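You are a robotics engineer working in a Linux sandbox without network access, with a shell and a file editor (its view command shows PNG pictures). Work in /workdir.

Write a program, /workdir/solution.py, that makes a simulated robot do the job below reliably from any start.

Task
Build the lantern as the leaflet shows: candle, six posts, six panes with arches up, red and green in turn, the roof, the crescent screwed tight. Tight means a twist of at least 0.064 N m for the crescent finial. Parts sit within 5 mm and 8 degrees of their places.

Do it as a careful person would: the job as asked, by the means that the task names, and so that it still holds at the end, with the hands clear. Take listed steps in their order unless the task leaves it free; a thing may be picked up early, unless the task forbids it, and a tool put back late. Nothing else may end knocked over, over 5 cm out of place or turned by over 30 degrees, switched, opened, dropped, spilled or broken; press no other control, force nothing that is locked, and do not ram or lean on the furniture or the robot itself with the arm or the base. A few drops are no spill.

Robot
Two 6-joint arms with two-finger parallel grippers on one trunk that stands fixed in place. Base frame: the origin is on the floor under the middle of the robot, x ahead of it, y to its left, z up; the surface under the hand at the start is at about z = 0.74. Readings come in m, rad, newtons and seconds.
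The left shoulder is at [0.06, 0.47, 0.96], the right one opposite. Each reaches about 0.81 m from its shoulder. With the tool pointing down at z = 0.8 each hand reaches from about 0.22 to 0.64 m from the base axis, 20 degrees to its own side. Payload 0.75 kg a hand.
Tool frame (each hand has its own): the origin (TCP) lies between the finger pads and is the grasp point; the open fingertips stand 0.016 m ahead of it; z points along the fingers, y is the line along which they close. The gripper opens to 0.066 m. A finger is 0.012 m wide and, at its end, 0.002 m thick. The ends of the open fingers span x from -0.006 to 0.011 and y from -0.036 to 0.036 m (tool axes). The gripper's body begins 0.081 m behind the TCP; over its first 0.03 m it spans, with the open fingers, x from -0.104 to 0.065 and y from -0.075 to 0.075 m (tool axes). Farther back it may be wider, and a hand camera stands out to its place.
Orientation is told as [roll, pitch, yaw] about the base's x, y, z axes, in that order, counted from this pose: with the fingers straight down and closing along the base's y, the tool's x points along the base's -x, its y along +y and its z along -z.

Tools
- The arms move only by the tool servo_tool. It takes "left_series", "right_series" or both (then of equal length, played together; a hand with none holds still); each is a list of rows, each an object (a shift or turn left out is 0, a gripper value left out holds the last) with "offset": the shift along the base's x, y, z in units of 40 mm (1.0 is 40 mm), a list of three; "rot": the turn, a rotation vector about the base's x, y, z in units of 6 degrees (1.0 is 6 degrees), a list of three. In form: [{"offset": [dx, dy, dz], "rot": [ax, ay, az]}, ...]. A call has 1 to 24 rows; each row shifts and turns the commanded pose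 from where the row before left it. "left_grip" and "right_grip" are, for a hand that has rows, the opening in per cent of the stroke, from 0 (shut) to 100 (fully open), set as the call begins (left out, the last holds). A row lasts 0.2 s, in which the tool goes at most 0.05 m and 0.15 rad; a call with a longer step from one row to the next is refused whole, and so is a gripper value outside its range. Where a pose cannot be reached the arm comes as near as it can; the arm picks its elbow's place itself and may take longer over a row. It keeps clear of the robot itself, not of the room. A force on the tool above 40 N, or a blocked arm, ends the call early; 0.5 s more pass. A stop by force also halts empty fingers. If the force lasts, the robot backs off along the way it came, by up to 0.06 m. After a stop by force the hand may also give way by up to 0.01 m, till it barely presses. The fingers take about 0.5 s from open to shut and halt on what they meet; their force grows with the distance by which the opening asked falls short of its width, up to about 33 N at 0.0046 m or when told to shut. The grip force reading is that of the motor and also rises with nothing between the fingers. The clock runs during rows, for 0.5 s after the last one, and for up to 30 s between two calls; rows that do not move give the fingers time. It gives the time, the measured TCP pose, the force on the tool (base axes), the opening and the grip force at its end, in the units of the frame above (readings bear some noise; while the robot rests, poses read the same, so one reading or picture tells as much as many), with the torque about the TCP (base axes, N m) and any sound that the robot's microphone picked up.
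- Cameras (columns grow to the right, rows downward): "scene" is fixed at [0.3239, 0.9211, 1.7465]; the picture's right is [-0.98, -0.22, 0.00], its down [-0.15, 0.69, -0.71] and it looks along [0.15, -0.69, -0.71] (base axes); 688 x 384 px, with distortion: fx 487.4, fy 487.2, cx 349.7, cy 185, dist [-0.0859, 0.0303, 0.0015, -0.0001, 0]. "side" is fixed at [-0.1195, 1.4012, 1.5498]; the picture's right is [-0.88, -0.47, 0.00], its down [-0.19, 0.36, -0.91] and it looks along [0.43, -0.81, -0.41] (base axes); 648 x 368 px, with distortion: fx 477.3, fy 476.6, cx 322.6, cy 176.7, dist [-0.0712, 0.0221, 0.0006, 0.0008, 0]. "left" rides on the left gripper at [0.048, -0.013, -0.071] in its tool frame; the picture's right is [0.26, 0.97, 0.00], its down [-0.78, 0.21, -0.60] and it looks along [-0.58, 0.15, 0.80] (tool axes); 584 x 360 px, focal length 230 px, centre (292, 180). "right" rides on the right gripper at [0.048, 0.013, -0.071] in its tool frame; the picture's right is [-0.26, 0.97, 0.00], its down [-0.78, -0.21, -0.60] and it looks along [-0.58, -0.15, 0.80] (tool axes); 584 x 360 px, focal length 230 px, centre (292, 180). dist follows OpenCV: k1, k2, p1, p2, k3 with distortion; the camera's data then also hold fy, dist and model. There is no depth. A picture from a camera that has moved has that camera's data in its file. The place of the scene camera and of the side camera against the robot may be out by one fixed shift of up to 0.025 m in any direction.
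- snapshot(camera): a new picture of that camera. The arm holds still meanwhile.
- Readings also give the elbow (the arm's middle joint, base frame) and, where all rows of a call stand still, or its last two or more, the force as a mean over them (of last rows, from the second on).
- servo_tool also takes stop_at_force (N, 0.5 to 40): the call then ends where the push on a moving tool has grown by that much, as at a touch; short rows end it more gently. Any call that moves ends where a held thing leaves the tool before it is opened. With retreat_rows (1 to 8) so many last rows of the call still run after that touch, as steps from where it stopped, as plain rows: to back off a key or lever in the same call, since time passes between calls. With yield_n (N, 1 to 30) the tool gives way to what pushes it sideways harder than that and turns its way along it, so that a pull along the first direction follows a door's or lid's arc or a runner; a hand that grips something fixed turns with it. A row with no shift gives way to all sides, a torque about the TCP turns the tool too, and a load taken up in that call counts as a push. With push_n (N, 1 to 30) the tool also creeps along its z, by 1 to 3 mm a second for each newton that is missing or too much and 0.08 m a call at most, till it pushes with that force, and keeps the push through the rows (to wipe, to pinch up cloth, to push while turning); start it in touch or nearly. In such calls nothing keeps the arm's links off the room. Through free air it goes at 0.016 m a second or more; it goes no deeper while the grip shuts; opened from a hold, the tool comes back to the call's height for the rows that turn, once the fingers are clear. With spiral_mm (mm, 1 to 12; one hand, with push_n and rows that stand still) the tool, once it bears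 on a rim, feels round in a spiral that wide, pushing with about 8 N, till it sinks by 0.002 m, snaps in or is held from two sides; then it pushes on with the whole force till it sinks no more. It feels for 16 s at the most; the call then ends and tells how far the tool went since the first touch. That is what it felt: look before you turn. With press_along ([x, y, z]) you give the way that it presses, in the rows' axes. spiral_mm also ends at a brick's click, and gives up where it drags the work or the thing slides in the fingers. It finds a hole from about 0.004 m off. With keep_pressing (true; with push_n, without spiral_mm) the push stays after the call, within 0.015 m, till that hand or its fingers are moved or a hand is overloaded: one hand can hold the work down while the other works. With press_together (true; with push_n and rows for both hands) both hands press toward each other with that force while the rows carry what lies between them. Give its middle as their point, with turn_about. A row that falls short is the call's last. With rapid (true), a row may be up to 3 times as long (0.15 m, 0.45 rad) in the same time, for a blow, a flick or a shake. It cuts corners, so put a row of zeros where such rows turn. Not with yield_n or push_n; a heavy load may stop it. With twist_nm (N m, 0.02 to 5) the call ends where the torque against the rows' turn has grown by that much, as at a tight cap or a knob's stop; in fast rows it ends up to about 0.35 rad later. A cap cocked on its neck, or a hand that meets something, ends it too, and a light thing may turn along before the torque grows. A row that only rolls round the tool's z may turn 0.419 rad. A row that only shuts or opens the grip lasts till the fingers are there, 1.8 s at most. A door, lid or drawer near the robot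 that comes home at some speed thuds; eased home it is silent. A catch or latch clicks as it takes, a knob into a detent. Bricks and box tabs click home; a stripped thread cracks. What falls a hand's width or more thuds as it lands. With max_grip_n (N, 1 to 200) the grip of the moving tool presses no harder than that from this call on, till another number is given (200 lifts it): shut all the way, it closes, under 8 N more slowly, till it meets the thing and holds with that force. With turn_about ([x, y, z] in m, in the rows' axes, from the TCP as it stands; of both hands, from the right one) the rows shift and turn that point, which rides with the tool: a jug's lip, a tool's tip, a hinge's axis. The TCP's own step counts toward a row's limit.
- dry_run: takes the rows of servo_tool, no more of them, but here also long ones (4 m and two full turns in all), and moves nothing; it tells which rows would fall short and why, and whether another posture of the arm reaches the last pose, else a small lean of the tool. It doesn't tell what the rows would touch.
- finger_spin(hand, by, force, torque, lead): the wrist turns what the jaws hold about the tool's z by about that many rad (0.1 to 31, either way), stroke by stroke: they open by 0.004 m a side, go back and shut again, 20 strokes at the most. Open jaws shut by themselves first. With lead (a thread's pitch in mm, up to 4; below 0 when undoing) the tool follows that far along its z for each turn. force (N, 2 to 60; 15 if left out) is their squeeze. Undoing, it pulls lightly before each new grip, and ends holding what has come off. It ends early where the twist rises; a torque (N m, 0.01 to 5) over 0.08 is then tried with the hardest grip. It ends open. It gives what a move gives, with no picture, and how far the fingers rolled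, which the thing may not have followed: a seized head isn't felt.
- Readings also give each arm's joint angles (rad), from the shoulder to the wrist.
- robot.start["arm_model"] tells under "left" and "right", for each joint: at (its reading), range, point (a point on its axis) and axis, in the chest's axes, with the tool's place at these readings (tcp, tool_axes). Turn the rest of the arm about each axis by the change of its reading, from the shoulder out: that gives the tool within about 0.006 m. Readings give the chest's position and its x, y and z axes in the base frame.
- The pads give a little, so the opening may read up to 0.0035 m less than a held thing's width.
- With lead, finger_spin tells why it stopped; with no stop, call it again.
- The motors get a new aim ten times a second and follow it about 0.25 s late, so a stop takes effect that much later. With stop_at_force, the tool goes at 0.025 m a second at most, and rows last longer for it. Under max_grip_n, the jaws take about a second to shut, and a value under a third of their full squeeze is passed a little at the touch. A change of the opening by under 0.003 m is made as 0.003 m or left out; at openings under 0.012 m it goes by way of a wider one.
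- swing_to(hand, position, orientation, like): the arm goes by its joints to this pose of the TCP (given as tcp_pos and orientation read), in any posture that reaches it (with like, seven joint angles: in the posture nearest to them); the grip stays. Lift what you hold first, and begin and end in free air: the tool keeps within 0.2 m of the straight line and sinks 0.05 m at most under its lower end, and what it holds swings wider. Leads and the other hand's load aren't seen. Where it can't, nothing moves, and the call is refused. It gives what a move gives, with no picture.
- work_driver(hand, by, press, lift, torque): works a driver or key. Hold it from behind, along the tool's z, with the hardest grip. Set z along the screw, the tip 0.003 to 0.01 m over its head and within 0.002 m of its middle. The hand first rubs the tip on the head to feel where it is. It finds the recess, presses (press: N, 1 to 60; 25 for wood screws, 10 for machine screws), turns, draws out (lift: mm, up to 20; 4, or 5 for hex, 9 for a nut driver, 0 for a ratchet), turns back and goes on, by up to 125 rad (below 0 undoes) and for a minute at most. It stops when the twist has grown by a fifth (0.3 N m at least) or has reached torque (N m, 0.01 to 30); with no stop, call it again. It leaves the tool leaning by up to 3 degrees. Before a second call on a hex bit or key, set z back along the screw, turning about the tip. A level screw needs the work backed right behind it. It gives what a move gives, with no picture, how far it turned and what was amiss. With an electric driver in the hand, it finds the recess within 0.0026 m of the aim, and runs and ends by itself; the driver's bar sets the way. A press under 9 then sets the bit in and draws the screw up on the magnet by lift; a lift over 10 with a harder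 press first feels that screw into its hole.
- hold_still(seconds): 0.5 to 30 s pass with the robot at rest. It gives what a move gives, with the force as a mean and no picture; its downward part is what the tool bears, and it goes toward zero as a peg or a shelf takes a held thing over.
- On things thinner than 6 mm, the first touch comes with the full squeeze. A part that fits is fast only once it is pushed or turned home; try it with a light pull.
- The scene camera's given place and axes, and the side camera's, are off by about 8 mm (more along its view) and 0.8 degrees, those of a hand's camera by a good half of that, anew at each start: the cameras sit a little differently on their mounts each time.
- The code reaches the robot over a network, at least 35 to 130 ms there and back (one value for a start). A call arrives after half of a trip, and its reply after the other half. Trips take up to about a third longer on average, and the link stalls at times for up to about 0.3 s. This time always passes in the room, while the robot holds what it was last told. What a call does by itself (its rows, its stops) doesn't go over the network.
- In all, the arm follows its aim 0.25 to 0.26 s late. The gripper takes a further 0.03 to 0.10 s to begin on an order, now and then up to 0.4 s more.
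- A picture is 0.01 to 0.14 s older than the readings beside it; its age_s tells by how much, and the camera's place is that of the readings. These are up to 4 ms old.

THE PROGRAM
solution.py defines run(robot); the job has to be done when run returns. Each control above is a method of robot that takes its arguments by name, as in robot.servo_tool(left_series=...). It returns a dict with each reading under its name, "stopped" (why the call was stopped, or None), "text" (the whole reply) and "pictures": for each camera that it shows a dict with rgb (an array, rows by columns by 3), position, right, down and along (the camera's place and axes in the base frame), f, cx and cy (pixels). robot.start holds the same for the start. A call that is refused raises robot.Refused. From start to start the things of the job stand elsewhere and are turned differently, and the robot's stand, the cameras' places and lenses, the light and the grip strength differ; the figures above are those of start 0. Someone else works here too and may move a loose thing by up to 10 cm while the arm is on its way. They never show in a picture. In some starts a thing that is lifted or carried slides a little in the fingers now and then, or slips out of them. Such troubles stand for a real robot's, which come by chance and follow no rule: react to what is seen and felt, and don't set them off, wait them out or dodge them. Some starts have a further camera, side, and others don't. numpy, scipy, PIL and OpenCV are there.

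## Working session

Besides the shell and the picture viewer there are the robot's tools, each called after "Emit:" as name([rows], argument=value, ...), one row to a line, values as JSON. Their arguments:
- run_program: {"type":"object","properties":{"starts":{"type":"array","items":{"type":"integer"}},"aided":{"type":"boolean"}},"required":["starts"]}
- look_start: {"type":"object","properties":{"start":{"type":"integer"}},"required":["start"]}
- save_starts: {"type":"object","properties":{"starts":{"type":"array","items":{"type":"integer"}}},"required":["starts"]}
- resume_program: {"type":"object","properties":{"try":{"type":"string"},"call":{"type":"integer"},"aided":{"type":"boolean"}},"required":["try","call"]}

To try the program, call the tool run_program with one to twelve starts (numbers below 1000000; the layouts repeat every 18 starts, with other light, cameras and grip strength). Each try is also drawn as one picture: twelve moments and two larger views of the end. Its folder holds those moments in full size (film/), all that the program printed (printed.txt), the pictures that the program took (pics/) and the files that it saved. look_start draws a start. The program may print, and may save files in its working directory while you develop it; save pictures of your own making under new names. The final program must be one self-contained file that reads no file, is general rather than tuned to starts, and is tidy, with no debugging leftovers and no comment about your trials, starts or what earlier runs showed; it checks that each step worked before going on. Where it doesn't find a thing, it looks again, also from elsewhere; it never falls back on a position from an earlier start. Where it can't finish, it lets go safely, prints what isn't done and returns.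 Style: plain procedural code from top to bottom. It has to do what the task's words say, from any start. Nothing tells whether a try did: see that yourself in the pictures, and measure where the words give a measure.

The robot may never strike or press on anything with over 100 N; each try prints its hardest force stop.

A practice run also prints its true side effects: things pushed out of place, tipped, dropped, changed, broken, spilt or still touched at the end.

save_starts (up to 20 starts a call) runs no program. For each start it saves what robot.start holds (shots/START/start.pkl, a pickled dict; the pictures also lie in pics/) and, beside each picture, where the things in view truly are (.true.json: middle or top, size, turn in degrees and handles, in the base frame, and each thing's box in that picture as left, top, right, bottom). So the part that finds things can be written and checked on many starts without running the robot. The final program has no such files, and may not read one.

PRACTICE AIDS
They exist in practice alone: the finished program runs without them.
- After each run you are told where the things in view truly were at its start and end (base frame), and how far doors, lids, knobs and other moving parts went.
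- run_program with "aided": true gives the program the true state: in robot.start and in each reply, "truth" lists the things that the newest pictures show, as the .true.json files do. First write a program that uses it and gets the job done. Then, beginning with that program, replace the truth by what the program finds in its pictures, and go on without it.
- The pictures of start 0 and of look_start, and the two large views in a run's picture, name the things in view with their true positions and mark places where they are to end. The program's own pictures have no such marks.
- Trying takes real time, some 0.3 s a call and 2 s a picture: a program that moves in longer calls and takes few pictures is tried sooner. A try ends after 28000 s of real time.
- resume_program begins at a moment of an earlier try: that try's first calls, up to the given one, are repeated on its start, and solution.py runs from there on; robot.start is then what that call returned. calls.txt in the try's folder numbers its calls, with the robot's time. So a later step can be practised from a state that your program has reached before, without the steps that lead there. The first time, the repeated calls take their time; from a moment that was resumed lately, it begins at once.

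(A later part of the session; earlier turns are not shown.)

```bash
cd /workdir; cat src/50_motion.py src/55_paths.py src/60_views.py
```

```text
# ---------------------------------------------------------------- moving the arms

LINK = SimpleNamespace()
FULL_OPENING = 0.066
ROW_SHIFT, ROW_TURN = 0.04, np.radians(6)  # the units of a row
FINGERS_DOWN = np.diag([-1.0, 1, -1])  # the tool's axes at orientation zero
PLAY = np.array([0.002, 0.018, 0.007, 0.0025, 0.003, 0.003])  # how far a joint's command leads it, for friction
SAG = np.array([0, -0.018, 0, 0, 0, 0])  # and for the arm's weight
LEAST_STEP = np.array([0.0005, 0.001, 0.001, 0.002, 0.001, 0.002])  # a joint is not asked for less


class Trouble(Exception):
    """A step did not go as planned."""


class NoPath(Trouble):
    """An arm cannot get to a pose without touching something."""


def take_readings(reply):
    LINK.reply = reply
    BELIEF.moves += 1
    for hand, arm in ARMS.items():
        axes = Rotation.from_euler("xyz", reply[hand + "_orientation"]).as_matrix() @ FINGERS_DOWN
        note_joints(hand, arm_joints(hand, pose(reply[hand + "_tcp_pos"], axes)))
        arm.opening = reply[hand + "_gripper_width"]


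def connect(robot):
    LINK.robot, LINK.lenses = robot, {}
    reset_belief()
    take_readings(robot.start)
    for hand, arm in ARMS.items():
        arm.sag, arm.aim = SAG.copy(), arm.joints + SAG
        LINK.lenses[hand] = new_shot(hand, robot.start["pictures"][hand])


def joints_for(hand, tool):
    """The readings at which the tool truly has this pose."""
    frame = FRAMES[hand]
    return arm_joints(hand, inverse(FRAMES[frame.parent].local) @ tool @ inverse(frame.local)) - ARMS[hand].offsets


def tool_at(hand, joints):
    frame = FRAMES[hand]
    return FRAMES[frame.parent].local @ arm_chain(hand, joints + ARMS[hand].offsets)[0] @ frame.local


def rows_to(hand, aim):
    """The rows that take an arm's command to new joint angles."""
    arm = ARMS[hand]
    before, after, arm.aim = arm_chain(hand, arm.aim)[0], arm_chain(hand, aim)[0], aim
    offset, rotation = after[:3, 3] - before[:3, 3], turn_vector(after[:3, :3] @ before[:3, :3].T)
    count = 1 + int(max(length(offset) / 0.049, length(rotation) / 0.148))
    return count * [{"offset": (offset / count / ROW_SHIFT).tolist(), "rot": (rotation / count / ROW_TURN).tolist()}]


def swing(hand, joints):
    """Goes to a posture by the joints, which also makes the arm's command exactly known."""
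    arm, tool = ARMS[hand], arm_chain(hand, joints)[0]
    like = np.insert(joints * (-SIDE[hand], 1, 1, -SIDE[hand], 1, -SIDE[hand]), 2, 0)
    orientation = Rotation.from_matrix(tool[:3, :3] @ FINGERS_DOWN).as_euler("xyz")
    take_readings(LINK.robot.swing_to(hand=hand, position=tool[:3, 3].tolist(), orientation=orientation.tolist(), like=like.tolist()))
    arm.aim = joints


def servo(hand, rows, opening=None, **options):
    """Plays rows; a stop on the way is trouble, and leaves the arm's command to be set anew."""
    arm = ARMS[hand]
    if opening is not None:
        options[hand + "_grip"] = 100 * min(opening / FULL_OPENING, 1)
    for first in range(0, len(rows), 24):
        take_readings(LINK.robot.servo_tool(**{hand + "_series": rows[first:first + 24]}, **options))
        if reason := LINK.reply["stopped"]:
            arm.aim = arm.sent = arm.joints
            with suppress(LINK.robot.Refused):
                swing(hand, arm.joints + arm.sag)
            raise Trouble(reason)


def follow(hand, path, free=True, **options):
    """Goes through joint readings, one to a row, with each joint's command leading it by its friction.

    In free air, how far the joints end behind their commands is kept for the next move.
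    """
    arm = ARMS[hand]
    start, reached, way, rows = arm.joints, arm.joints, np.zeros(6), []
    for joints in path:
        moves = np.abs(joints - reached) > LEAST_STEP
        way, reached = np.where(moves, np.sign(joints - reached), way), np.where(moves, joints, reached)
        lead = np.where(way == 0, np.clip(arm.aim - reached - arm.sag, -PLAY, PLAY), way * PLAY)
        rows += rows_to(hand, reached + arm.sag + lead)
    arm.sent = reached
    servo(hand, rows + [{}], **options)
    if free:
        lag = reached - arm.joints
        if np.abs(lag).max() > 0.12:
            raise Trouble(f"the {hand} arm did not get where it was sent")
        arm.sag = arm.sag + np.abs(way) * lag * (0.6 if np.abs(arm.joints - start).max() > 0.2 else 0.35)


def straight_path(hand, start, goal, speed):
    """Joint readings, a row apart, on the straight line between two tool poses."""
    step = to_step(inverse(start) @ goal)
    count = 1 + int(max(length(step[:3]) / (0.2 * speed), length(step[3:]) / min(0.13, 1.5 * speed)))
    return [joints_for(hand, start @ from_step(step * part)) for part in np.arange(1, count + 1) / count]


def joint_path(hand, start, goal, speed, row_turn=0.135):
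    """Joint readings, a row apart, with all joints turning evenly."""
    parts = np.linspace(0, 1, 9)
    tools = [arm_chain(hand, start + part * (goal - start))[0] for part in parts]
    steps = np.array([to_step(inverse(before) @ after) for before, after in zip(tools, tools[1:])])
    rows = np.r_[0, np.cumsum(np.maximum(length(steps[:, :3]) / (0.2 * speed), length(steps[:, 3:]) / row_turn))]
    count = 1 + int(rows[-1])
    return [start + part * (goal - start) for part in np.interp(np.arange(1, count + 1) / count * rows[-1], rows, parts)]


def move_straight(hand, goal, speed=0.06, **options):
    path = straight_path(hand, where(hand), goal, speed)
    if path[-1][2] < 0.4 or np.abs(np.diff([ARMS[hand].joints] + path, axis=0)).max() > 0.6:
        raise Trouble(f"the {hand} arm cannot go straight there")
    follow(hand, path, **options)


def push_to(hand, goal, speed=0.03):
    """Takes the command straight on to a pose, from where it was last sent, whatever the tool may touch."""
    follow(hand, straight_path(hand, tool_at(hand, ARMS[hand].sent), goal, speed), free=False)


def relax(hand):
    """Takes the command to where it holds the arm as it stands, pressing on nothing."""
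    arm = ARMS[hand]
    arm.sent = arm.joints
    servo(hand, rows_to(hand, arm.joints + arm.sag) + [{}])


def sideways(hand, tip, step):
    """The turns of waist and wrist that move a point which rides with the tool by a level step."""
    arm = ARMS[hand]
    _, points, axes = arm_chain(hand, arm.joints + arm.offsets)
    effects = np.cross(axes, apply(where(hand), tip) - points)[[0, 4], :2]
    waist, wrist = np.linalg.lstsq(effects.T, step[:2], rcond=0.1)[0]
    return np.array([waist, 0, 0, 0, wrist, 0])


def line_up(hand, goal, tip, tolerance, tries=4):
    """Nudges waist and wrist till a point that rides with the tool is plumb with its place at the goal."""
    for _ in range(tries):
        miss = (apply(goal, tip) - apply(where(hand), tip))[:2]
        if length(miss) < tolerance:
            break
        follow(hand, [ARMS[hand].joints + sideways(hand, tip, miss)])


def set_grip(hand, opening, **options):
    servo(hand, [{}], opening, **options)


def take_shot(hand):
    loosen(hand, PICTURE_NOISE)
    return new_shot(hand, LINK.robot.snapshot(camera=hand)["pictures"][hand])


def look(hand, *names):
    """Takes a picture and corrects the belief of these things; returns those that it showed."""
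    shot = take_shot(hand)
    return [name for name in names if see(shot, name)]


# ---------------------------------------------------------------- room to move

LOWEST_JOINTS = np.array([-2.9, -1.7, 0.5, -2.4, 0.3, -2.9])
HIGHEST_JOINTS = np.array([2.9, 1.15, 2.7, 2.4, 2.1, 2.9])
LONGEST_REACH = 0.592  # from the shoulder to the wrist
ROOMY = 0.03  # a gap larger than this counts as this
PARKED = {hand: np.array([-0.25 * SIDE[hand], -0.45, 1.75, 0, 1.5, 0]) for hand in HANDS}


def strain(joints):
    """How awkward a posture is: a stretched elbow and a straight wrist make the arm's moves scatter."""
    if (joints < LOWEST_JOINTS).any() or (joints > HIGHEST_JOINTS).any():
        return np.inf
    return (8 * max(0, 1.2 - joints[2]) ** 2 + 4 * max(0, 0.7 - joints[4]) ** 2
            + 0.15 * joints[3] ** 2 + 0.02 * joints[5] ** 2)


def depth_gap(shape, frame, points):
    """About how near some points come to a shape's solids; below zero inside them."""
    local = apply(inverse(frame), points)
    local = local[length(local - shape.centre) < shape.radius + ROOMY]
    if not len(local):
        return ROOMY
    planes = shape.planes.transpose(1, 0, 2)
    return float((planes[..., :3] @ local.T.astype(np.float32) + planes[..., 3:]).max(0).min())


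def pack(parts, floor=-np.inf):
    """A room: shapes with their poses, above a floor."""
    return SimpleNamespace(parts=parts, cloud=np.vstack([apply(frame, shape.cloud) for shape, frame in parts]),
                           centres=np.array([apply(frame, shape.centre) for shape, frame in parts]),
                           radii=np.array([shape.radius for shape, _ in parts]), floor=floor)


def surroundings(hand, ignore=()):
    """All that a hand and its load could run into: the things, the mat and the other arm."""
    other = OTHER[hand]
    parts = [(shape_of(name), where(name)) for name in things() if name not in ignore and not rides_on(name, hand)]
    if other not in ignore:
        parts += arm_parts(other, ARMS[other].joints, ARMS[other].opening)
    if BELIEF.mat_outline is not None:
        right, left = sorted(sorted(BELIEF.mat_outline, key=lambda corner: corner[0])[2:], key=lambda corner: corner[1])
        parts.append((SHAPES["leaflet"], where("mat") @ shift(*(left + right) / 2) @ spin(Z, heading(left - right) - np.pi / 2)))
    return pack(parts + [(SHAPES["stand"], np.eye(4))], where("mat")[2, 3])


def load_of(hand):
    """What a hand holds: shapes with their poses in the tool's frame."""
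    return [(shape_of(name), relate(name, hand)[0]) for name in things() if rides_on(name, hand)]


def gap(parts, room):
    """The least gap between some shapes and the room round them."""
    least = ROOMY
    for shape, frame in parts:
        vertices = apply(frame, shape.vertices)
        least = min(least, vertices[:, 2].min() - room.floor)
        near = np.flatnonzero(length(room.centres - apply(frame, shape.centre)) < room.radii + shape.radius + ROOMY)
        if len(near):
            least = min(least, depth_gap(shape, frame, room.cloud), *(depth_gap(*room.parts[index], vertices) for index in near))
    return least


def hand_parts(tool, opening):
    return [(fingers_shape(round(opening, 4)), tool), (SHAPES["palm"], tool)]


def arm_gap(hand, joints, opening, room, load=()):
    parts = arm_parts(hand, joints, opening)
    return gap(parts[:3] + [(shape, parts[0][1] @ local) for shape, local in load], room)


def ways_out(hand, joints):
    """Postures by which an arm may get away from one: above it, behind it, toward the shoulder and to the sides."""
    tool = tool_at(hand, joints)
    inward = unit((SHOULDER[hand] - tool[:3, 3]) * (1, 1, 0))
    steps = [Z * height for height in (0.03, 0.06, 0.1, 0.14, 0.19, 0.25)] + [-tool[:3, 2] * back for back in (0.05, 0.1, 0.16)]
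    steps += [way * far + Z * height for way in (inward, np.cross(Z, inward), np.cross(inward, Z))
              for far, height in ((0.06, 0.01), (0.12, 0.06), (0.15, 0.2))]
    for step in steps:
        wrist = tool[:3, 3] + step - WRIST_TO_TCP * tool[:3, 2] - SHOULDER[hand]
        excess = max(0, length(wrist[:2]) - np.sqrt(max(0.04, LONGEST_REACH ** 2 - wrist[2] ** 2)))
        yield np.clip(joints_for(hand, pose(step - unit(wrist * (1, 1, 0)) * excess) @ tool), LOWEST_JOINTS, HIGHEST_JOINTS)


def plan_path(hand, goal, opening):
    """The shortest path by some postures that keeps a margin, or near its ends as much as they do; else None."""
    room, load, start = surroundings(hand), load_of(hand), ARMS[hand].joints
    ends = [(tool_at(hand, joints)[:3, 3], arm_gap(hand, joints, opening, room, load)) for joints in (start, goal)]

    def is_free(joints, margin):
        place = tool_at(hand, joints)[:3, 3]
        return arm_gap(hand, joints, opening, room, load) >= min(margin, *(there - 0.002 + 0.12 * length(place - end) for end, there in ends))

    @lru_cache(maxsize=None)
    def is_clear(first, second, margin):
        probes = joint_path(hand, stops[first], stops[second], 0.06, 0.06)[::-1]
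        return all(is_free(probe, margin) for skip in range(5) for probe in probes[skip::5])

    stops = np.array([start, goal, PARKED[hand], *ways_out(hand, start), *ways_out(hand, goal)])
    places = np.array([tool_at(hand, joints)[:3, 3] for joints in stops])
    for margin in (0.028, 0.018, 0.009):
        costs = 0.04 + length(places - places[:, None]) + 0.1 * np.abs(stops - stops[:, None]).max(-1)
        costs[:, [not is_free(joints, margin) for joints in stops]] = 0
        while (before := dijkstra(costs, indices=0, return_predecessors=True)[1])[1] >= 0:
            legs = [(before[1], 1)]
            while legs[0][0]:
                legs.insert(0, (before[legs[0][0]], legs[0][0]))
            blocked = next((leg for leg in legs if not is_clear(*leg, margin)), None)
            if blocked is None:
                speeds = [0.2 if length(places[first] - places[second]) > 0.12 else 0.12 for first, second in legs]
                return [joints for (first, second), speed in zip(legs, speeds)
                        for joints in joint_path(hand, stops[first], stops[second], speed) + [stops[second]]]
            costs[blocked] = 0
    return None


def travel(hand, joints, opening=None):
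    """Takes an arm to a posture; an idle arm that is in the way is parked first."""
    arm, other = ARMS[hand], OTHER[hand]
    if np.abs(joints - arm.joints).max() < 0.01 and opening is None:
        return
    widest = max(arm.opening, opening or 0)
    can_yield = not held_by(other) and joints is not PARKED[hand]
    if can_yield and arm_gap(hand, joints, widest, pack(arm_parts(other, ARMS[other].joints, FULL_OPENING)), load_of(hand)) < 0.025:
        park(other)
    path = plan_path(hand, joints, widest)
    if path is None and can_yield:
        park(other)
        path = plan_path(hand, joints, widest)
    if path is None:
        raise NoPath(f"no free path for the {hand} arm")
    follow(hand, path, opening=opening)


def park(hand):
    travel(hand, PARKED[hand])


# ---------------------------------------------------------------- choosing where to look from


def tool_axes(azimuth, lean, roll=0.0):
    """Fingers leaning from straight down toward an azimuth; unrolled, the camera is on their near side."""
    return turn(Z * azimuth) @ turn(-Y * lean) @ FINGERS_DOWN @ turn(Z * roll)


def viewpoint(hand, point, distance, axes, pixel=(0, -70)):
    """The tool's pose, of these axes, that puts a point at a pixel counted from the picture's centre."""
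    mount = FRAMES[hand + " camera"].local
    ray = axes @ mount[:3, :3] @ unit(np.r_[pixel, LINK.lenses[hand].focal])
    return pose(point - distance * ray - axes @ mount[:3, 3], axes)


def view_error(hand, tool, name, around):
    """About how far off a thing would be fitted, were the open hand at this pose."""
    shape, camera = shape_of(name), inverse(tool @ FRAMES[hand + " camera"].local)
    blockers = [(part, camera @ frame, margin) for part, frame, margin in [(fingers_shape(FULL_OPENING), tool, 0.002)] + around]
    slopes = visible_edges(LINK.lenses[hand], shape, camera @ where(name), blockers).slopes
    if len(slopes) < 25:
        return 0.01
    cov = np.linalg.inv(slopes.T @ slopes * min(1, 100 / len(slopes)) + np.diag(spread(0.002, 0.03) ** -2.0))
    arms = np.concatenate([np.broadcast_to(np.eye(3), (len(shape.vertices), 3, 3)),
                           np.cross(np.eye(3), shape.vertices[:, None]).transpose(0, 2, 1)], 2)
    return np.sqrt(np.einsum("nij,jk,nik", arms, cov, arms) / len(arms))


def best_view(hand, names, avoid=()):
    """The posture from which a free hand sees these things best, unlike those to avoid; None if there is none."""
    random, room, arm = BELIEF.random, surroundings(hand), ARMS[hand]
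    point = apply(where(names[0]), shape_of(names[0]).centre)
    around = [scenery(hand, name) for name in names]
    options = []
    for index in range(400):
        axes = tool_axes(heading(point - SHOULDER[hand]) + random.normal(0, 0.7), random.uniform(-0.2, 1.0), random.normal(0, 0.9))
        tool = viewpoint(hand, point, random.uniform(0.13, 0.3), axes, random.uniform((-90, -110), (90, -20)))
        tool = tool if index else where(hand)
        joints = joints_for(hand, tool)
        if (strain(joints) > 2 or any(np.abs(joints - old).max() < 0.5 for old in avoid)
                or arm_gap(hand, joints, FULL_OPENING, room) < 0.025):
            continue
        errors = [view_error(hand, tool, name, blockers) for name, blockers in zip(names, around)]
        if errors[0] < 0.01:
            effort = 0.06 * np.abs(joints - arm.joints).max() + 0.1 * bool(index)
            options.append((np.log(errors[0] + 0.5 * sum(errors[1:])) + effort, index, joints))
        if len(options) == 40:
            break
    return min(options)[2] if options else None


def inspect(hand, *names, tries=2):
    """Looks at things with a free hand, from elsewhere till the first one shows; returns those that were seen."""
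    used, seen = [], set()
    while tries and names[0] not in seen and len(used) < 5:
        used.append(best_view(hand, names, used))
        if used[-1] is None:
            break
        with suppress(NoPath):
            travel(hand, used[-1], FULL_OPENING if ARMS[hand].opening < 0.06 else None)
            seen.update(look(hand, *names[::-1]))
            tries -= 1
    return seen


def nearer_hand(name):
    """The free hand whose shoulder is nearer to a thing."""
    return min((hand for hand in HANDS if not held_by(hand)), key=lambda hand: length(where(name)[:3, 3] - SHOULDER[hand]))
```

```bash
cd /workdir; cat src/62_search.py src/65_grips.py
```

```text
# ---------------------------------------------------------------- searching the mat
# Pictures are laid on a map of the table, in the mat's frame. Where none of them shows the
# blue mat, something stands on it; footprints are matched there and checked by a fit.

CELL = 0.003
CELLS = np.stack(np.meshgrid(np.arange(-0.3, 0.35, CELL), np.arange(-0.6, 0.65, CELL), [0.0], indexing="ij"), -1)[:, :, 0]
# Where a hand looks: x and y to its own side, distance, lean and roll.
OVERVIEWS = [(0.48, 0.05, 0.40, 0.3, 0), (0.50, 0.05, 0.38, 0.45, 1.3), (0.44, 0.1, 0.38, 0.4, 2.6),
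             (0.44, 0.27, 0.42, 0.1, 0), (0.48, 0.12, 0.38, 0.45, -1.3), (0.56, 0.25, 0.40, 0.35, 0)]
MORE_OVERVIEWS = [(0.32, 0.02, 0.38, 0.1, 0.5), (0.58, 0.05, 0.38, 0.55, 0.6), (0.36, 0.2, 0.38, 0.3, 2.6),
                  (0.58, 0.2, 0.36, 0.6, 2.2), (0.5, 0.42, 0.4, 0.2, 0.8), (0.32, 0.38, 0.4, 0.0, -1.5)]
FLAT = spin(X, np.pi / 2)
UPRIGHT = np.eye(4)
# How a thing can rest on the mat, and how often it then looks the same in a full turn.
ATTITUDES = {"base": [(UPRIGHT, 6)], "roof": [(UPRIGHT, 6)], "post rack": [(UPRIGHT, 2)], "pane rack": [(UPRIGHT, 2)],
             "candle": [(UPRIGHT, 12), (FLAT, 1)], "crescent": [(UPRIGHT, 2), (spin(X, 1.868), 1)],
             "post": [(FLAT, 2)], "red pane": [(FLAT, 1)], "green pane": [(FLAT, 1)]}
SURE_FIT = 0.6


def overview(hand, x, y, distance, lean, roll):
    point = np.array([x, y * SIDE[hand], where("mat")[2, 3]])
    return joints_for(hand, viewpoint(hand, point, distance, tool_axes(heading(point - SHOULDER[hand]), lean, roll * SIDE[hand])))


def lay_out(shot):
    """Notes where a shot was taken from, and which cells it shows as mat (1) and as something else (-1)."""
    mount = FRAMES[shot.camera].local
    shot.mat = inverse(tool_at(shot.hand, shot.joints) @ mount) @ where("mat")
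    shot.fingers = [(fingers_shape(FULL_OPENING), inverse(mount), 0.002)]
    points = apply(shot.mat, CELLS)
    pixels = np.clip(project(shot, points), -1, 9999).astype(np.float32)
    red, _, blue = np.moveaxis(cv2.remap(cv2.GaussianBlur(shot.image, (0, 0), 0.8), pixels, None, cv2.INTER_LINEAR), 2, 0)
    blueness, shown = (blue - red) / (blue + red + 0.3), in_picture(shot, points, 2)
    of_mat = np.percentile(blueness[shown], 95)
    shown[shown] = unhidden(points[shown], shot.fingers)
    shot.cells = np.where(blueness > max(0.02, 0.4 * of_mat), 1, -1 * (red > 0.3)) * shown
    return shot


def cell_of(points):
    """Map coordinates as OpenCV draws them: column, then row."""
    return np.round((points - CELLS[0, 0])[..., 1::-1] / CELL).astype(np.int32)


def footprint(points, size):
    return cv2.fillConvexPoly(np.zeros(size, np.uint8), cv2.convexHull(points), 1)


def floor_map(shots):
    """1 where something unknown stands on the mat, -1 on the bare mat, and 0 where nothing is to be found."""
    cells = np.array([shot.cells for shot in shots])
    bare = cv2.morphologyEx(((cells == 1).sum(0) > 0.25 * (cells == -1).sum(0)).astype(np.uint8), cv2.MORPH_OPEN, np.ones((3, 3)))
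    _, labels, sizes, _ = cv2.connectedComponentsWithStats(bare)
    bare = (labels > 0) & (sizes[labels, 4] > 0.1 * sizes[1:, 4].max(initial=0))
    if not bare.any():
        return np.zeros(bare.shape, np.float32), None
    outline = cv2.boxPoints(cv2.minAreaRect(np.argwhere(bare)[:, ::-1].astype(np.float32)))
    floor = np.where(bare, -1, (cells == -1).any(0)) * footprint(outline.astype(np.int32), bare.shape)
    for name in things():
        if FRAMES[name].parent == "mat":
            floor[footprint(cell_of(apply(FRAMES[name].local, shape_of(name).vertices)), bare.shape) > 0] = -0.3
    return floor.astype(np.float32), CELLS[0, 0, :2] + CELL * outline[:, ::-1]


def resting(shape, axes, place=(0, 0, 0)):
    """The pose of a shape that rests on the mat with these axes, its middle over a place."""
    middle = axes[:3, :3] @ shape.centre
    return pose((place[0] - middle[0], place[1] - middle[1], -(shape.vertices @ axes[2, :3]).min()), axes[:3, :3])


def candidates(shape, attitude, symmetry, floor):
    """The poses on the mat at which a shape's footprint suits the map best: a few turns at each of a few places."""
    found, reach, period = [], int(shape.radius / CELL) + 6, 2 * np.pi / symmetry
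    for yaw in np.linspace(0, period, 1 + int(period * max(shape.radius / 0.012, 3)), endpoint=False):
        rest = resting(shape, spin(Z, yaw) @ attitude)
        inside = np.zeros((2 * reach + 1,) * 2, np.uint8)
        for _, vertices in shape.solids:
            inside |= footprint(np.round(apply(rest, vertices)[:, 1::-1] / CELL).astype(np.int32) + reach, inside.shape)
        rim = cv2.dilate(inside, np.ones((11, 11))) - cv2.dilate(inside, np.ones((3, 3)))
        scores = cv2.filter2D(floor, -1, inside / inside.sum() - 0.7 * rim / rim.sum(), borderType=cv2.BORDER_CONSTANT)
        peaks = (scores == cv2.dilate(scores, np.ones((9, 9)))) & (scores > 0.3)
        found += [(score, place, rest) for score, place in zip(scores[peaks], CELLS[peaks])]
    chosen, turns = [], 10 if symmetry == 1 else 3
    for _, place, rest in sorted(found, key=lambda option: -option[0]):
        if len(chosen) < 4 * turns and sum(length(place - old) < 0.03 for old, _ in chosen) < turns:
            chosen.append((place, rest))
    return [pose(place) @ rest for place, rest in chosen]


def try_place(kind, place, shots, sigmas):
    """Fits a thing near a pose on the mat, in the shots that show it best: the merit, and the best shot and fit."""
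    shape, views = SHAPES[kind], []
    root = adjoint(inverse(place) @ pose(apply(place, shape.centre))) * sigmas
    for shot in shots:
        blockers = shot.fingers + [(shape_of(name), shot.mat @ relate(name, "mat")[0], 0.001) for name in things() if rides_on(name, "mat")]
        points = apply(shot.mat @ place, shape.cloud[::1 + len(shape.cloud) // 60])
        share = unhidden(points[in_picture(shot, points)], blockers).sum() / len(points)
        if share > 0.6 and length(points.mean(0)) < 0.35 + 4 * shape.radius:
            views.append((share ** 2 / length(points.mean(0)), shot, blockers))
    fits = [(shot, fit_shape(shot, shape, shot.mat @ place, root @ root.T, blockers))
            for _, shot, blockers in sorted(views, key=lambda view: -view[0])[:2]]
    return (np.mean([merit(fit) for _, fit in fits]), *max(fits, key=lambda option: merit(option[1]))) if fits else (0, None, None)


def detect(kind, shots, loose=1):
    """Fits a thing that is not on the map yet: the best merit, and the poses in its shot's camera and on the mat."""
    shape, floor, best = SHAPES[kind], floor_map(shots)[0], (0, None, None)
    sigmas = spread((0.006, 0.006, 0.002 * loose), (0.007 * loose, 0.007 * loose, 0.005 / shape.radius))
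    for attitude, symmetry in ATTITUDES[kind]:
        for place in candidates(shape, attitude, symmetry, floor):
            worth, shot, fit = try_place(kind, place, shots, sigmas)
            if worth > best[0]:
                found, eye = inverse(shot.mat) @ fit.seen, inverse(shot.mat)[:3, 3]
                rest = resting(shape, spin(Z, heading((found @ inverse(attitude))[:3, 0])) @ attitude)
                ray = apply(found, shape.centre) - eye
                best = (worth, fit.seen, resting(shape, rest, eye + ray * (apply(rest, shape.centre)[2] - eye[2]) / ray[2]))
    note("detect", kind, best[0])
    return best


def put_on_mat(name, place, size):
    put(name, "mat", place, spread(0.0002, 0.002 if place[2, 2] > 0.99 else 0.02))
    slacken(name, size)


def redness(name, shots):
    """How much redder than green a pane's faces look."""
    colours = [np.zeros((0, 3))]
    for shot in shots:
        seen = shot.mat @ relate(name, "mat")[0]
        points = apply(seen, np.array([[x, 0, z] for x in (-0.012, 0.012) for z in (0.03, 0.04, 0.05, 0.08, 0.1)]))
        others = [(shape_of(other), shot.mat @ relate(other, "mat")[0], 0.004) for other in things() if other != name]
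        clear = in_picture(shot, points) & unhidden(points, shot.fingers + others)
        if clear.any() and abs(seen[:3, 1] @ unit(points[0])) > 0.3:
            colours.append(sample(shot.image, project(shot, points[clear])[None])[0])
    colours = np.vstack(colours)
    return np.median(colours[:, 0] - colours[:, 1]) if len(colours) else 0.0


def take_overview(hand, view):
    travel(hand, overview(hand, *view), FULL_OPENING)
    return take_shot(hand)


def sight_base(shot):
    """Looks for the base all over a shot whose arm is not yet known to be true; tells whether it is there."""
    frame = FRAMES["base"]
    parent, frame.parent = frame.parent, None
    worth, seen, place = detect("base", [lay_out(shot)], loose=5)
    frame.parent = parent
    if worth < SURE_FIT:
        return False
    if parent is None:
        put_on_mat("base", place, 0.02)
    expected = relate("base", shot.camera)[0]
    seen = max((seen @ same for same in SAME_LOOK["base"]), key=lambda option: np.trace(option[:3, :3].T @ expected[:3, :3]))
    assume("base", shot.camera, seen, spread(0.003, 0.02))
    return True


def calibrate(hand):
    """Learns an arm's errors from the base and its own fingers, as seen in all overviews; returns those shots."""
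    shots, sightings = [], 0
    for index, view in enumerate(OVERVIEWS + MORE_OVERVIEWS):
        if index >= len(OVERVIEWS) and sightings >= 3:
            break
        shots.append(take_overview(hand, view))
        if index % 3 == 0:
            see(shots[-1], hand)
        if sightings or sight_base(shots[-1]):
            sightings += see(shots[-1], "base")
    park(hand)
    if not sightings:
        raise Trouble(f"the {hand} hand's camera does not find the base")
    return shots


def search(name, shots=()):
    """Finds a thing anywhere on the mat: in these shots, or else in new ones from more and more places."""
    kind, last, shots = FRAMES[name].kind, where(name)[:3, 3], list(shots)
    FRAMES[name].parent = None
    hands = sorted((hand for hand in HANDS if not held_by(hand)), key=lambda hand: length(last - SHOULDER[hand]))
    rounds = [(hand, views[first:first + 3]) for views in (OVERVIEWS, MORE_OVERVIEWS) for hand in hands for first in (0, 3)]
    for hand, views in [(None, [])] * bool(shots) + rounds:
        shots += [lay_out(take_overview(hand, view)) for view in views]
        worth, _, place = detect(kind, shots)
        if worth > (GOOD_FIT if kind.endswith("rack") else SURE_FIT):
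            put_on_mat(name, place, 0.003)
            return
    raise Trouble(f"the {kind} is nowhere to be seen")


def survey():
    """Looks over the mat with both hands and finds all things."""
    for name in ("base", "roof", "post rack", "pane rack", "candle", "crescent"):
        add_frame(name, None, np.eye(4), np.zeros(6), name)
    shots = [shot for hand in HANDS for shot in calibrate(hand)]
    shots = [lay_out(shot) for shot in shots]
    BELIEF.mat_outline = floor_map(shots)[1]
    for name in ("roof", "post rack", "pane rack"):
        search(name, shots)
    panes = [f"pane {index}" for index in range(6)]
    for index, pane in enumerate(panes):
        add_frame(f"post {index}", "post rack", POST_PLACES[index], spread((0.0005, 0.0005, 0.0002), (0.025, 0.025, 0.02)), "post")
        add_frame(pane, "pane rack", PANE_PLACES[index], spread((0.0007, 0.0005, 0.0002), (0.03, 0.005, 0.02)), "green pane")
    for pane in sorted(panes, key=lambda pane: redness(pane, shots))[3:]:
        FRAMES[pane].kind = "red pane"
    for name in ("candle", "crescent"):
        search(name, shots)


def find(name):
    """Takes a close look at a thing that should stand still; if it is not there, searches for it."""
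    for size in (0.001, 0.006, None, None):
        loose = name
        while FRAMES[loose].parent not in ("mat", None):
            loose = FRAMES[loose].parent
        if size is None or FRAMES[loose].parent is None:
            search(loose)
        else:
            slacken(name, size)
        seen = inspect(nearer_hand(name), name, *with_support(name)[:-1])
        if name in seen:
            return
        if loose in seen and size != 0.001:
            FRAMES[name].parent = None
    raise Trouble(f"the {FRAMES[name].kind} cannot be seen well")


# ---------------------------------------------------------------- choosing grips
# A grip is the tool's pose in the thing's frame, with the width between the fingers.

PAD = shift(-0.003, 0, -0.008)  # from the middle of the finger pads to the TCP
REACH_IN, LIFT = 0.04, 0.03  # the straight approach to a grip, and the lift after it
HANDOVER_COST, RELAY_COST = 1.0, 3.5
YAWS = [spin(Z, angle) for angle in np.arange(12) * np.pi / 6]
END_OVER_END = shift(z=POST_LENGTH) @ spin(X, np.pi)
SAME_LOOK = {"candle": YAWS, "post": YAWS + [END_OVER_END @ yaw for yaw in YAWS], "roof": YAWS[::2], "base": YAWS[::2],
             "red pane": YAWS[::6], "green pane": YAWS[::6], "crescent": YAWS[::6]}
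SCREW_GRIP = SimpleNamespace(tool=shift(z=0.041) @ spin(Y, np.pi), width=0.003, cost=0.0)  # on the moon, as on a wing nut


def fan(frame, width, cost=0.0, leans=np.arange(-15, 16) * np.pi / 16):
    """The grips that close along a frame's y, coming down its z or leaning from that."""
    return [SimpleNamespace(tool=frame @ spin(Y, np.pi + lean) @ PAD, width=width, cost=cost) for lean in leans]


def all_grips():
    pane = [grip for x, z, cost in ((0, 0.018, 0), (0.012, 0.016, 0.1), (-0.012, 0.016, 0.1), (0.012, 0.045, 0.2), (-0.012, 0.045, 0.2))
            for grip in fan(shift(x, 0, PANE_HEIGHT - z), PANE_THICKNESS, cost)]
    some = np.arange(-4, 5) * 0.2
    nut = [SimpleNamespace(tool=grip.tool @ shift(z=-back), width=grip.width, cost=80 * back) for back in (0, 0.004)
           for yaw in np.arange(12) * np.pi / 12 for grip in fan(spin(Z, yaw) @ shift(z=0.007), 2 * NUT_RADIUS)]
    return {"candle": fan(shift(z=0.036), 0.0374) + fan(shift(z=0.022), 0.0374, 0.2),
            "post": (fan(shift(z=POST_LENGTH - 0.016), 2 * POST_RADIUS) + fan(shift(z=POST_LENGTH - 0.045), 2 * POST_RADIUS, 0.3)),
            "red pane": pane, "green pane": pane,
            "roof": [grip for yaw in YAWS[:2] for grip in fan(yaw @ shift(z=0.0715), 0.0252, leans=some)],
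            "crescent": [SCREW_GRIP] + nut,
            "base": fan(slot_pose(0) @ shift(z=0.011), 0.0093, leans=some) + fan(slot_pose(0) @ shift(z=0.011) @ YAWS[6], 0.0093, leans=some)}


GRIPS = all_grips()
# Grips low down on a long part, by which it can be passed on when no single hand-over will do.
RELAYS = {kind: [(0.0, grip) for height in (0.02, 0.055) for grip in fan(shift(z=height), GRIPS[kind][0].width, leans=(1.2, -1.2, 1.9, -1.9))]
          for kind in ("post", "red pane", "green pane")}


def opening_for(width):
    return min(width + (0.016 if width < 0.02 else 0.012), FULL_OPENING)


def tool_cost(hand, tool, lift):
    """How awkward it is to have the tool at a pose, and a little above it and behind it."""
    if tool[2, 2] > -0.25:
        return np.inf
    cost = strain(joints_for(hand, tool)) + 0.5 * np.arccos(min(1, -tool[2, 2])) ** 2
    if cost < np.inf:
        cost += 0.3 * max(strain(joints_for(hand, near)) for near in (shift(z=lift) @ tool, tool @ shift(z=-REACH_IN)))
    return cost


def has_room(hand, tool, width, room, margin=0.0015):
    """Whether a hand can come straight to a pose and close there."""
    opening = opening_for(width)
    fingers, palm = hand_parts(tool, opening)
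    return (gap([fingers, hand_parts(tool, width)[0]], room) > margin and gap([palm], room) > margin + 0.006
            and arm_gap(hand, joints_for(hand, tool @ shift(z=-REACH_IN / 2)), opening, room) > margin + 0.002
            and arm_gap(hand, joints_for(hand, tool @ shift(z=-REACH_IN)), opening, room) > margin + 0.004)


def likenesses(name, places):
    """The places, and the other poses there in which a thing would look the same."""
    return [place @ same for place in places for same in SAME_LOOK[FRAMES[name].kind]]


def usable_grips(hand, name, places, grips, room):
    """Of some grips, those that a hand can have on a thing at one of some places: cost, grip and the tool's pose."""
    kind, found = FRAMES[name].kind, []
    itself = pack([(shape_of(name), np.eye(4))])
    for grip in grips:
        tools = [place @ grip.tool for place in likenesses(name, places)]
        costs = [tool_cost(hand, tool, LIFT) for tool in tools]
        if min(costs) < 4 and (kind == "base" or gap(hand_parts(grip.tool, grip.width + 0.003), itself) > 0.0005):
            best = next((k for k in np.argsort(costs)[:6] if costs[k] < 4 and has_room(hand, tools[k], grip.width, room)), None)
            if best is not None:
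                found.append((costs[best] + grip.cost, grip, tools[best]))
    return sorted(found, key=lambda option: option[0])


def second_grips(name, first, width, options):
    """The grips among the options, in all their likenesses, that a second hand can take beside a first one."""
    kind = FRAMES[name].kind
    giver = pack(hand_parts(first, opening_for(width)))
    for cost, grip, *_ in options:
        for second in (same @ grip.tool for same in SAME_LOOK[kind]):
            if -0.8 < first[:3, 2] @ second[:3, 2] < 0.25:
                fingers, palm = hand_parts(second, opening_for(grip.width))
                if gap([fingers], giver) > 0.005 and gap([palm], giver) > 0.02:
                    yield cost, second, grip.width


def choose_grip(name, endings):
    """The cost, hand, grip and width with which to pick a thing up so that it can reach one of the endings."""
    kind, here, best = FRAMES[name].kind, where(name), (np.inf,)
    for hand in HANDS:
        for cost, grip, tool in usable_grips(hand, name, [here], GRIPS[kind], surroundings(hand, [name, OTHER[hand]])):
            first, relayed = inverse(here) @ tool, RELAY_COST if kind in RELAYS else np.inf
            rest = min(relayed, next((more for more, other, _ in endings[hand] if other is grip), np.inf))
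            if cost / 2 + HANDOVER_COST < min(best[0], cost / 2 + rest):
                onward = next(second_grips(name, first, grip.width, endings[OTHER[hand]][:25]), (np.inf,))
                rest = min(rest, HANDOVER_COST + onward[0])
            if cost / 2 + rest < best[0]:
                best = (cost / 2 + rest, hand, first, grip.width)
    return best


def meeting_place(giver, name, second, width):
    """A pose of the held thing in which the other hand can take its grip; None if there is none."""
    taker, first = OTHER[giver], inverse(FRAMES[name].local)
    random, options = BELIEF.random, []
    for _ in range(2500):
        tool = pose(random.uniform((0.3, -0.08, 0.94), (0.45, 0.08, 1.06)),
                    tool_axes(-SIDE[giver] * random.normal(1.2, 0.5), random.uniform(0, 1.7), random.uniform(-np.pi, np.pi)))
        place = tool @ inverse(first)
        cost = strain(joints_for(giver, tool))
        if cost < 1.5:
            cost += strain(joints_for(taker, place @ second)) + strain(joints_for(taker, place @ second @ shift(z=-0.07))) / 2
            options.append((cost + 0.3 * (1 + place[:3, 2] @ -Z), place))
    rooms = {hand: surroundings(hand, [name, OTHER[hand]]) for hand in HANDS}
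    for cost, place in sorted(options, key=lambda option: option[0])[:20]:
        if (cost < 3 and arm_gap(giver, joints_for(giver, place @ first), FULL_OPENING, rooms[giver], load_of(giver)) > 0.025
                and arm_gap(taker, joints_for(taker, place @ second), opening_for(width), rooms[taker]) > 0.025):
            return place
    return None
```

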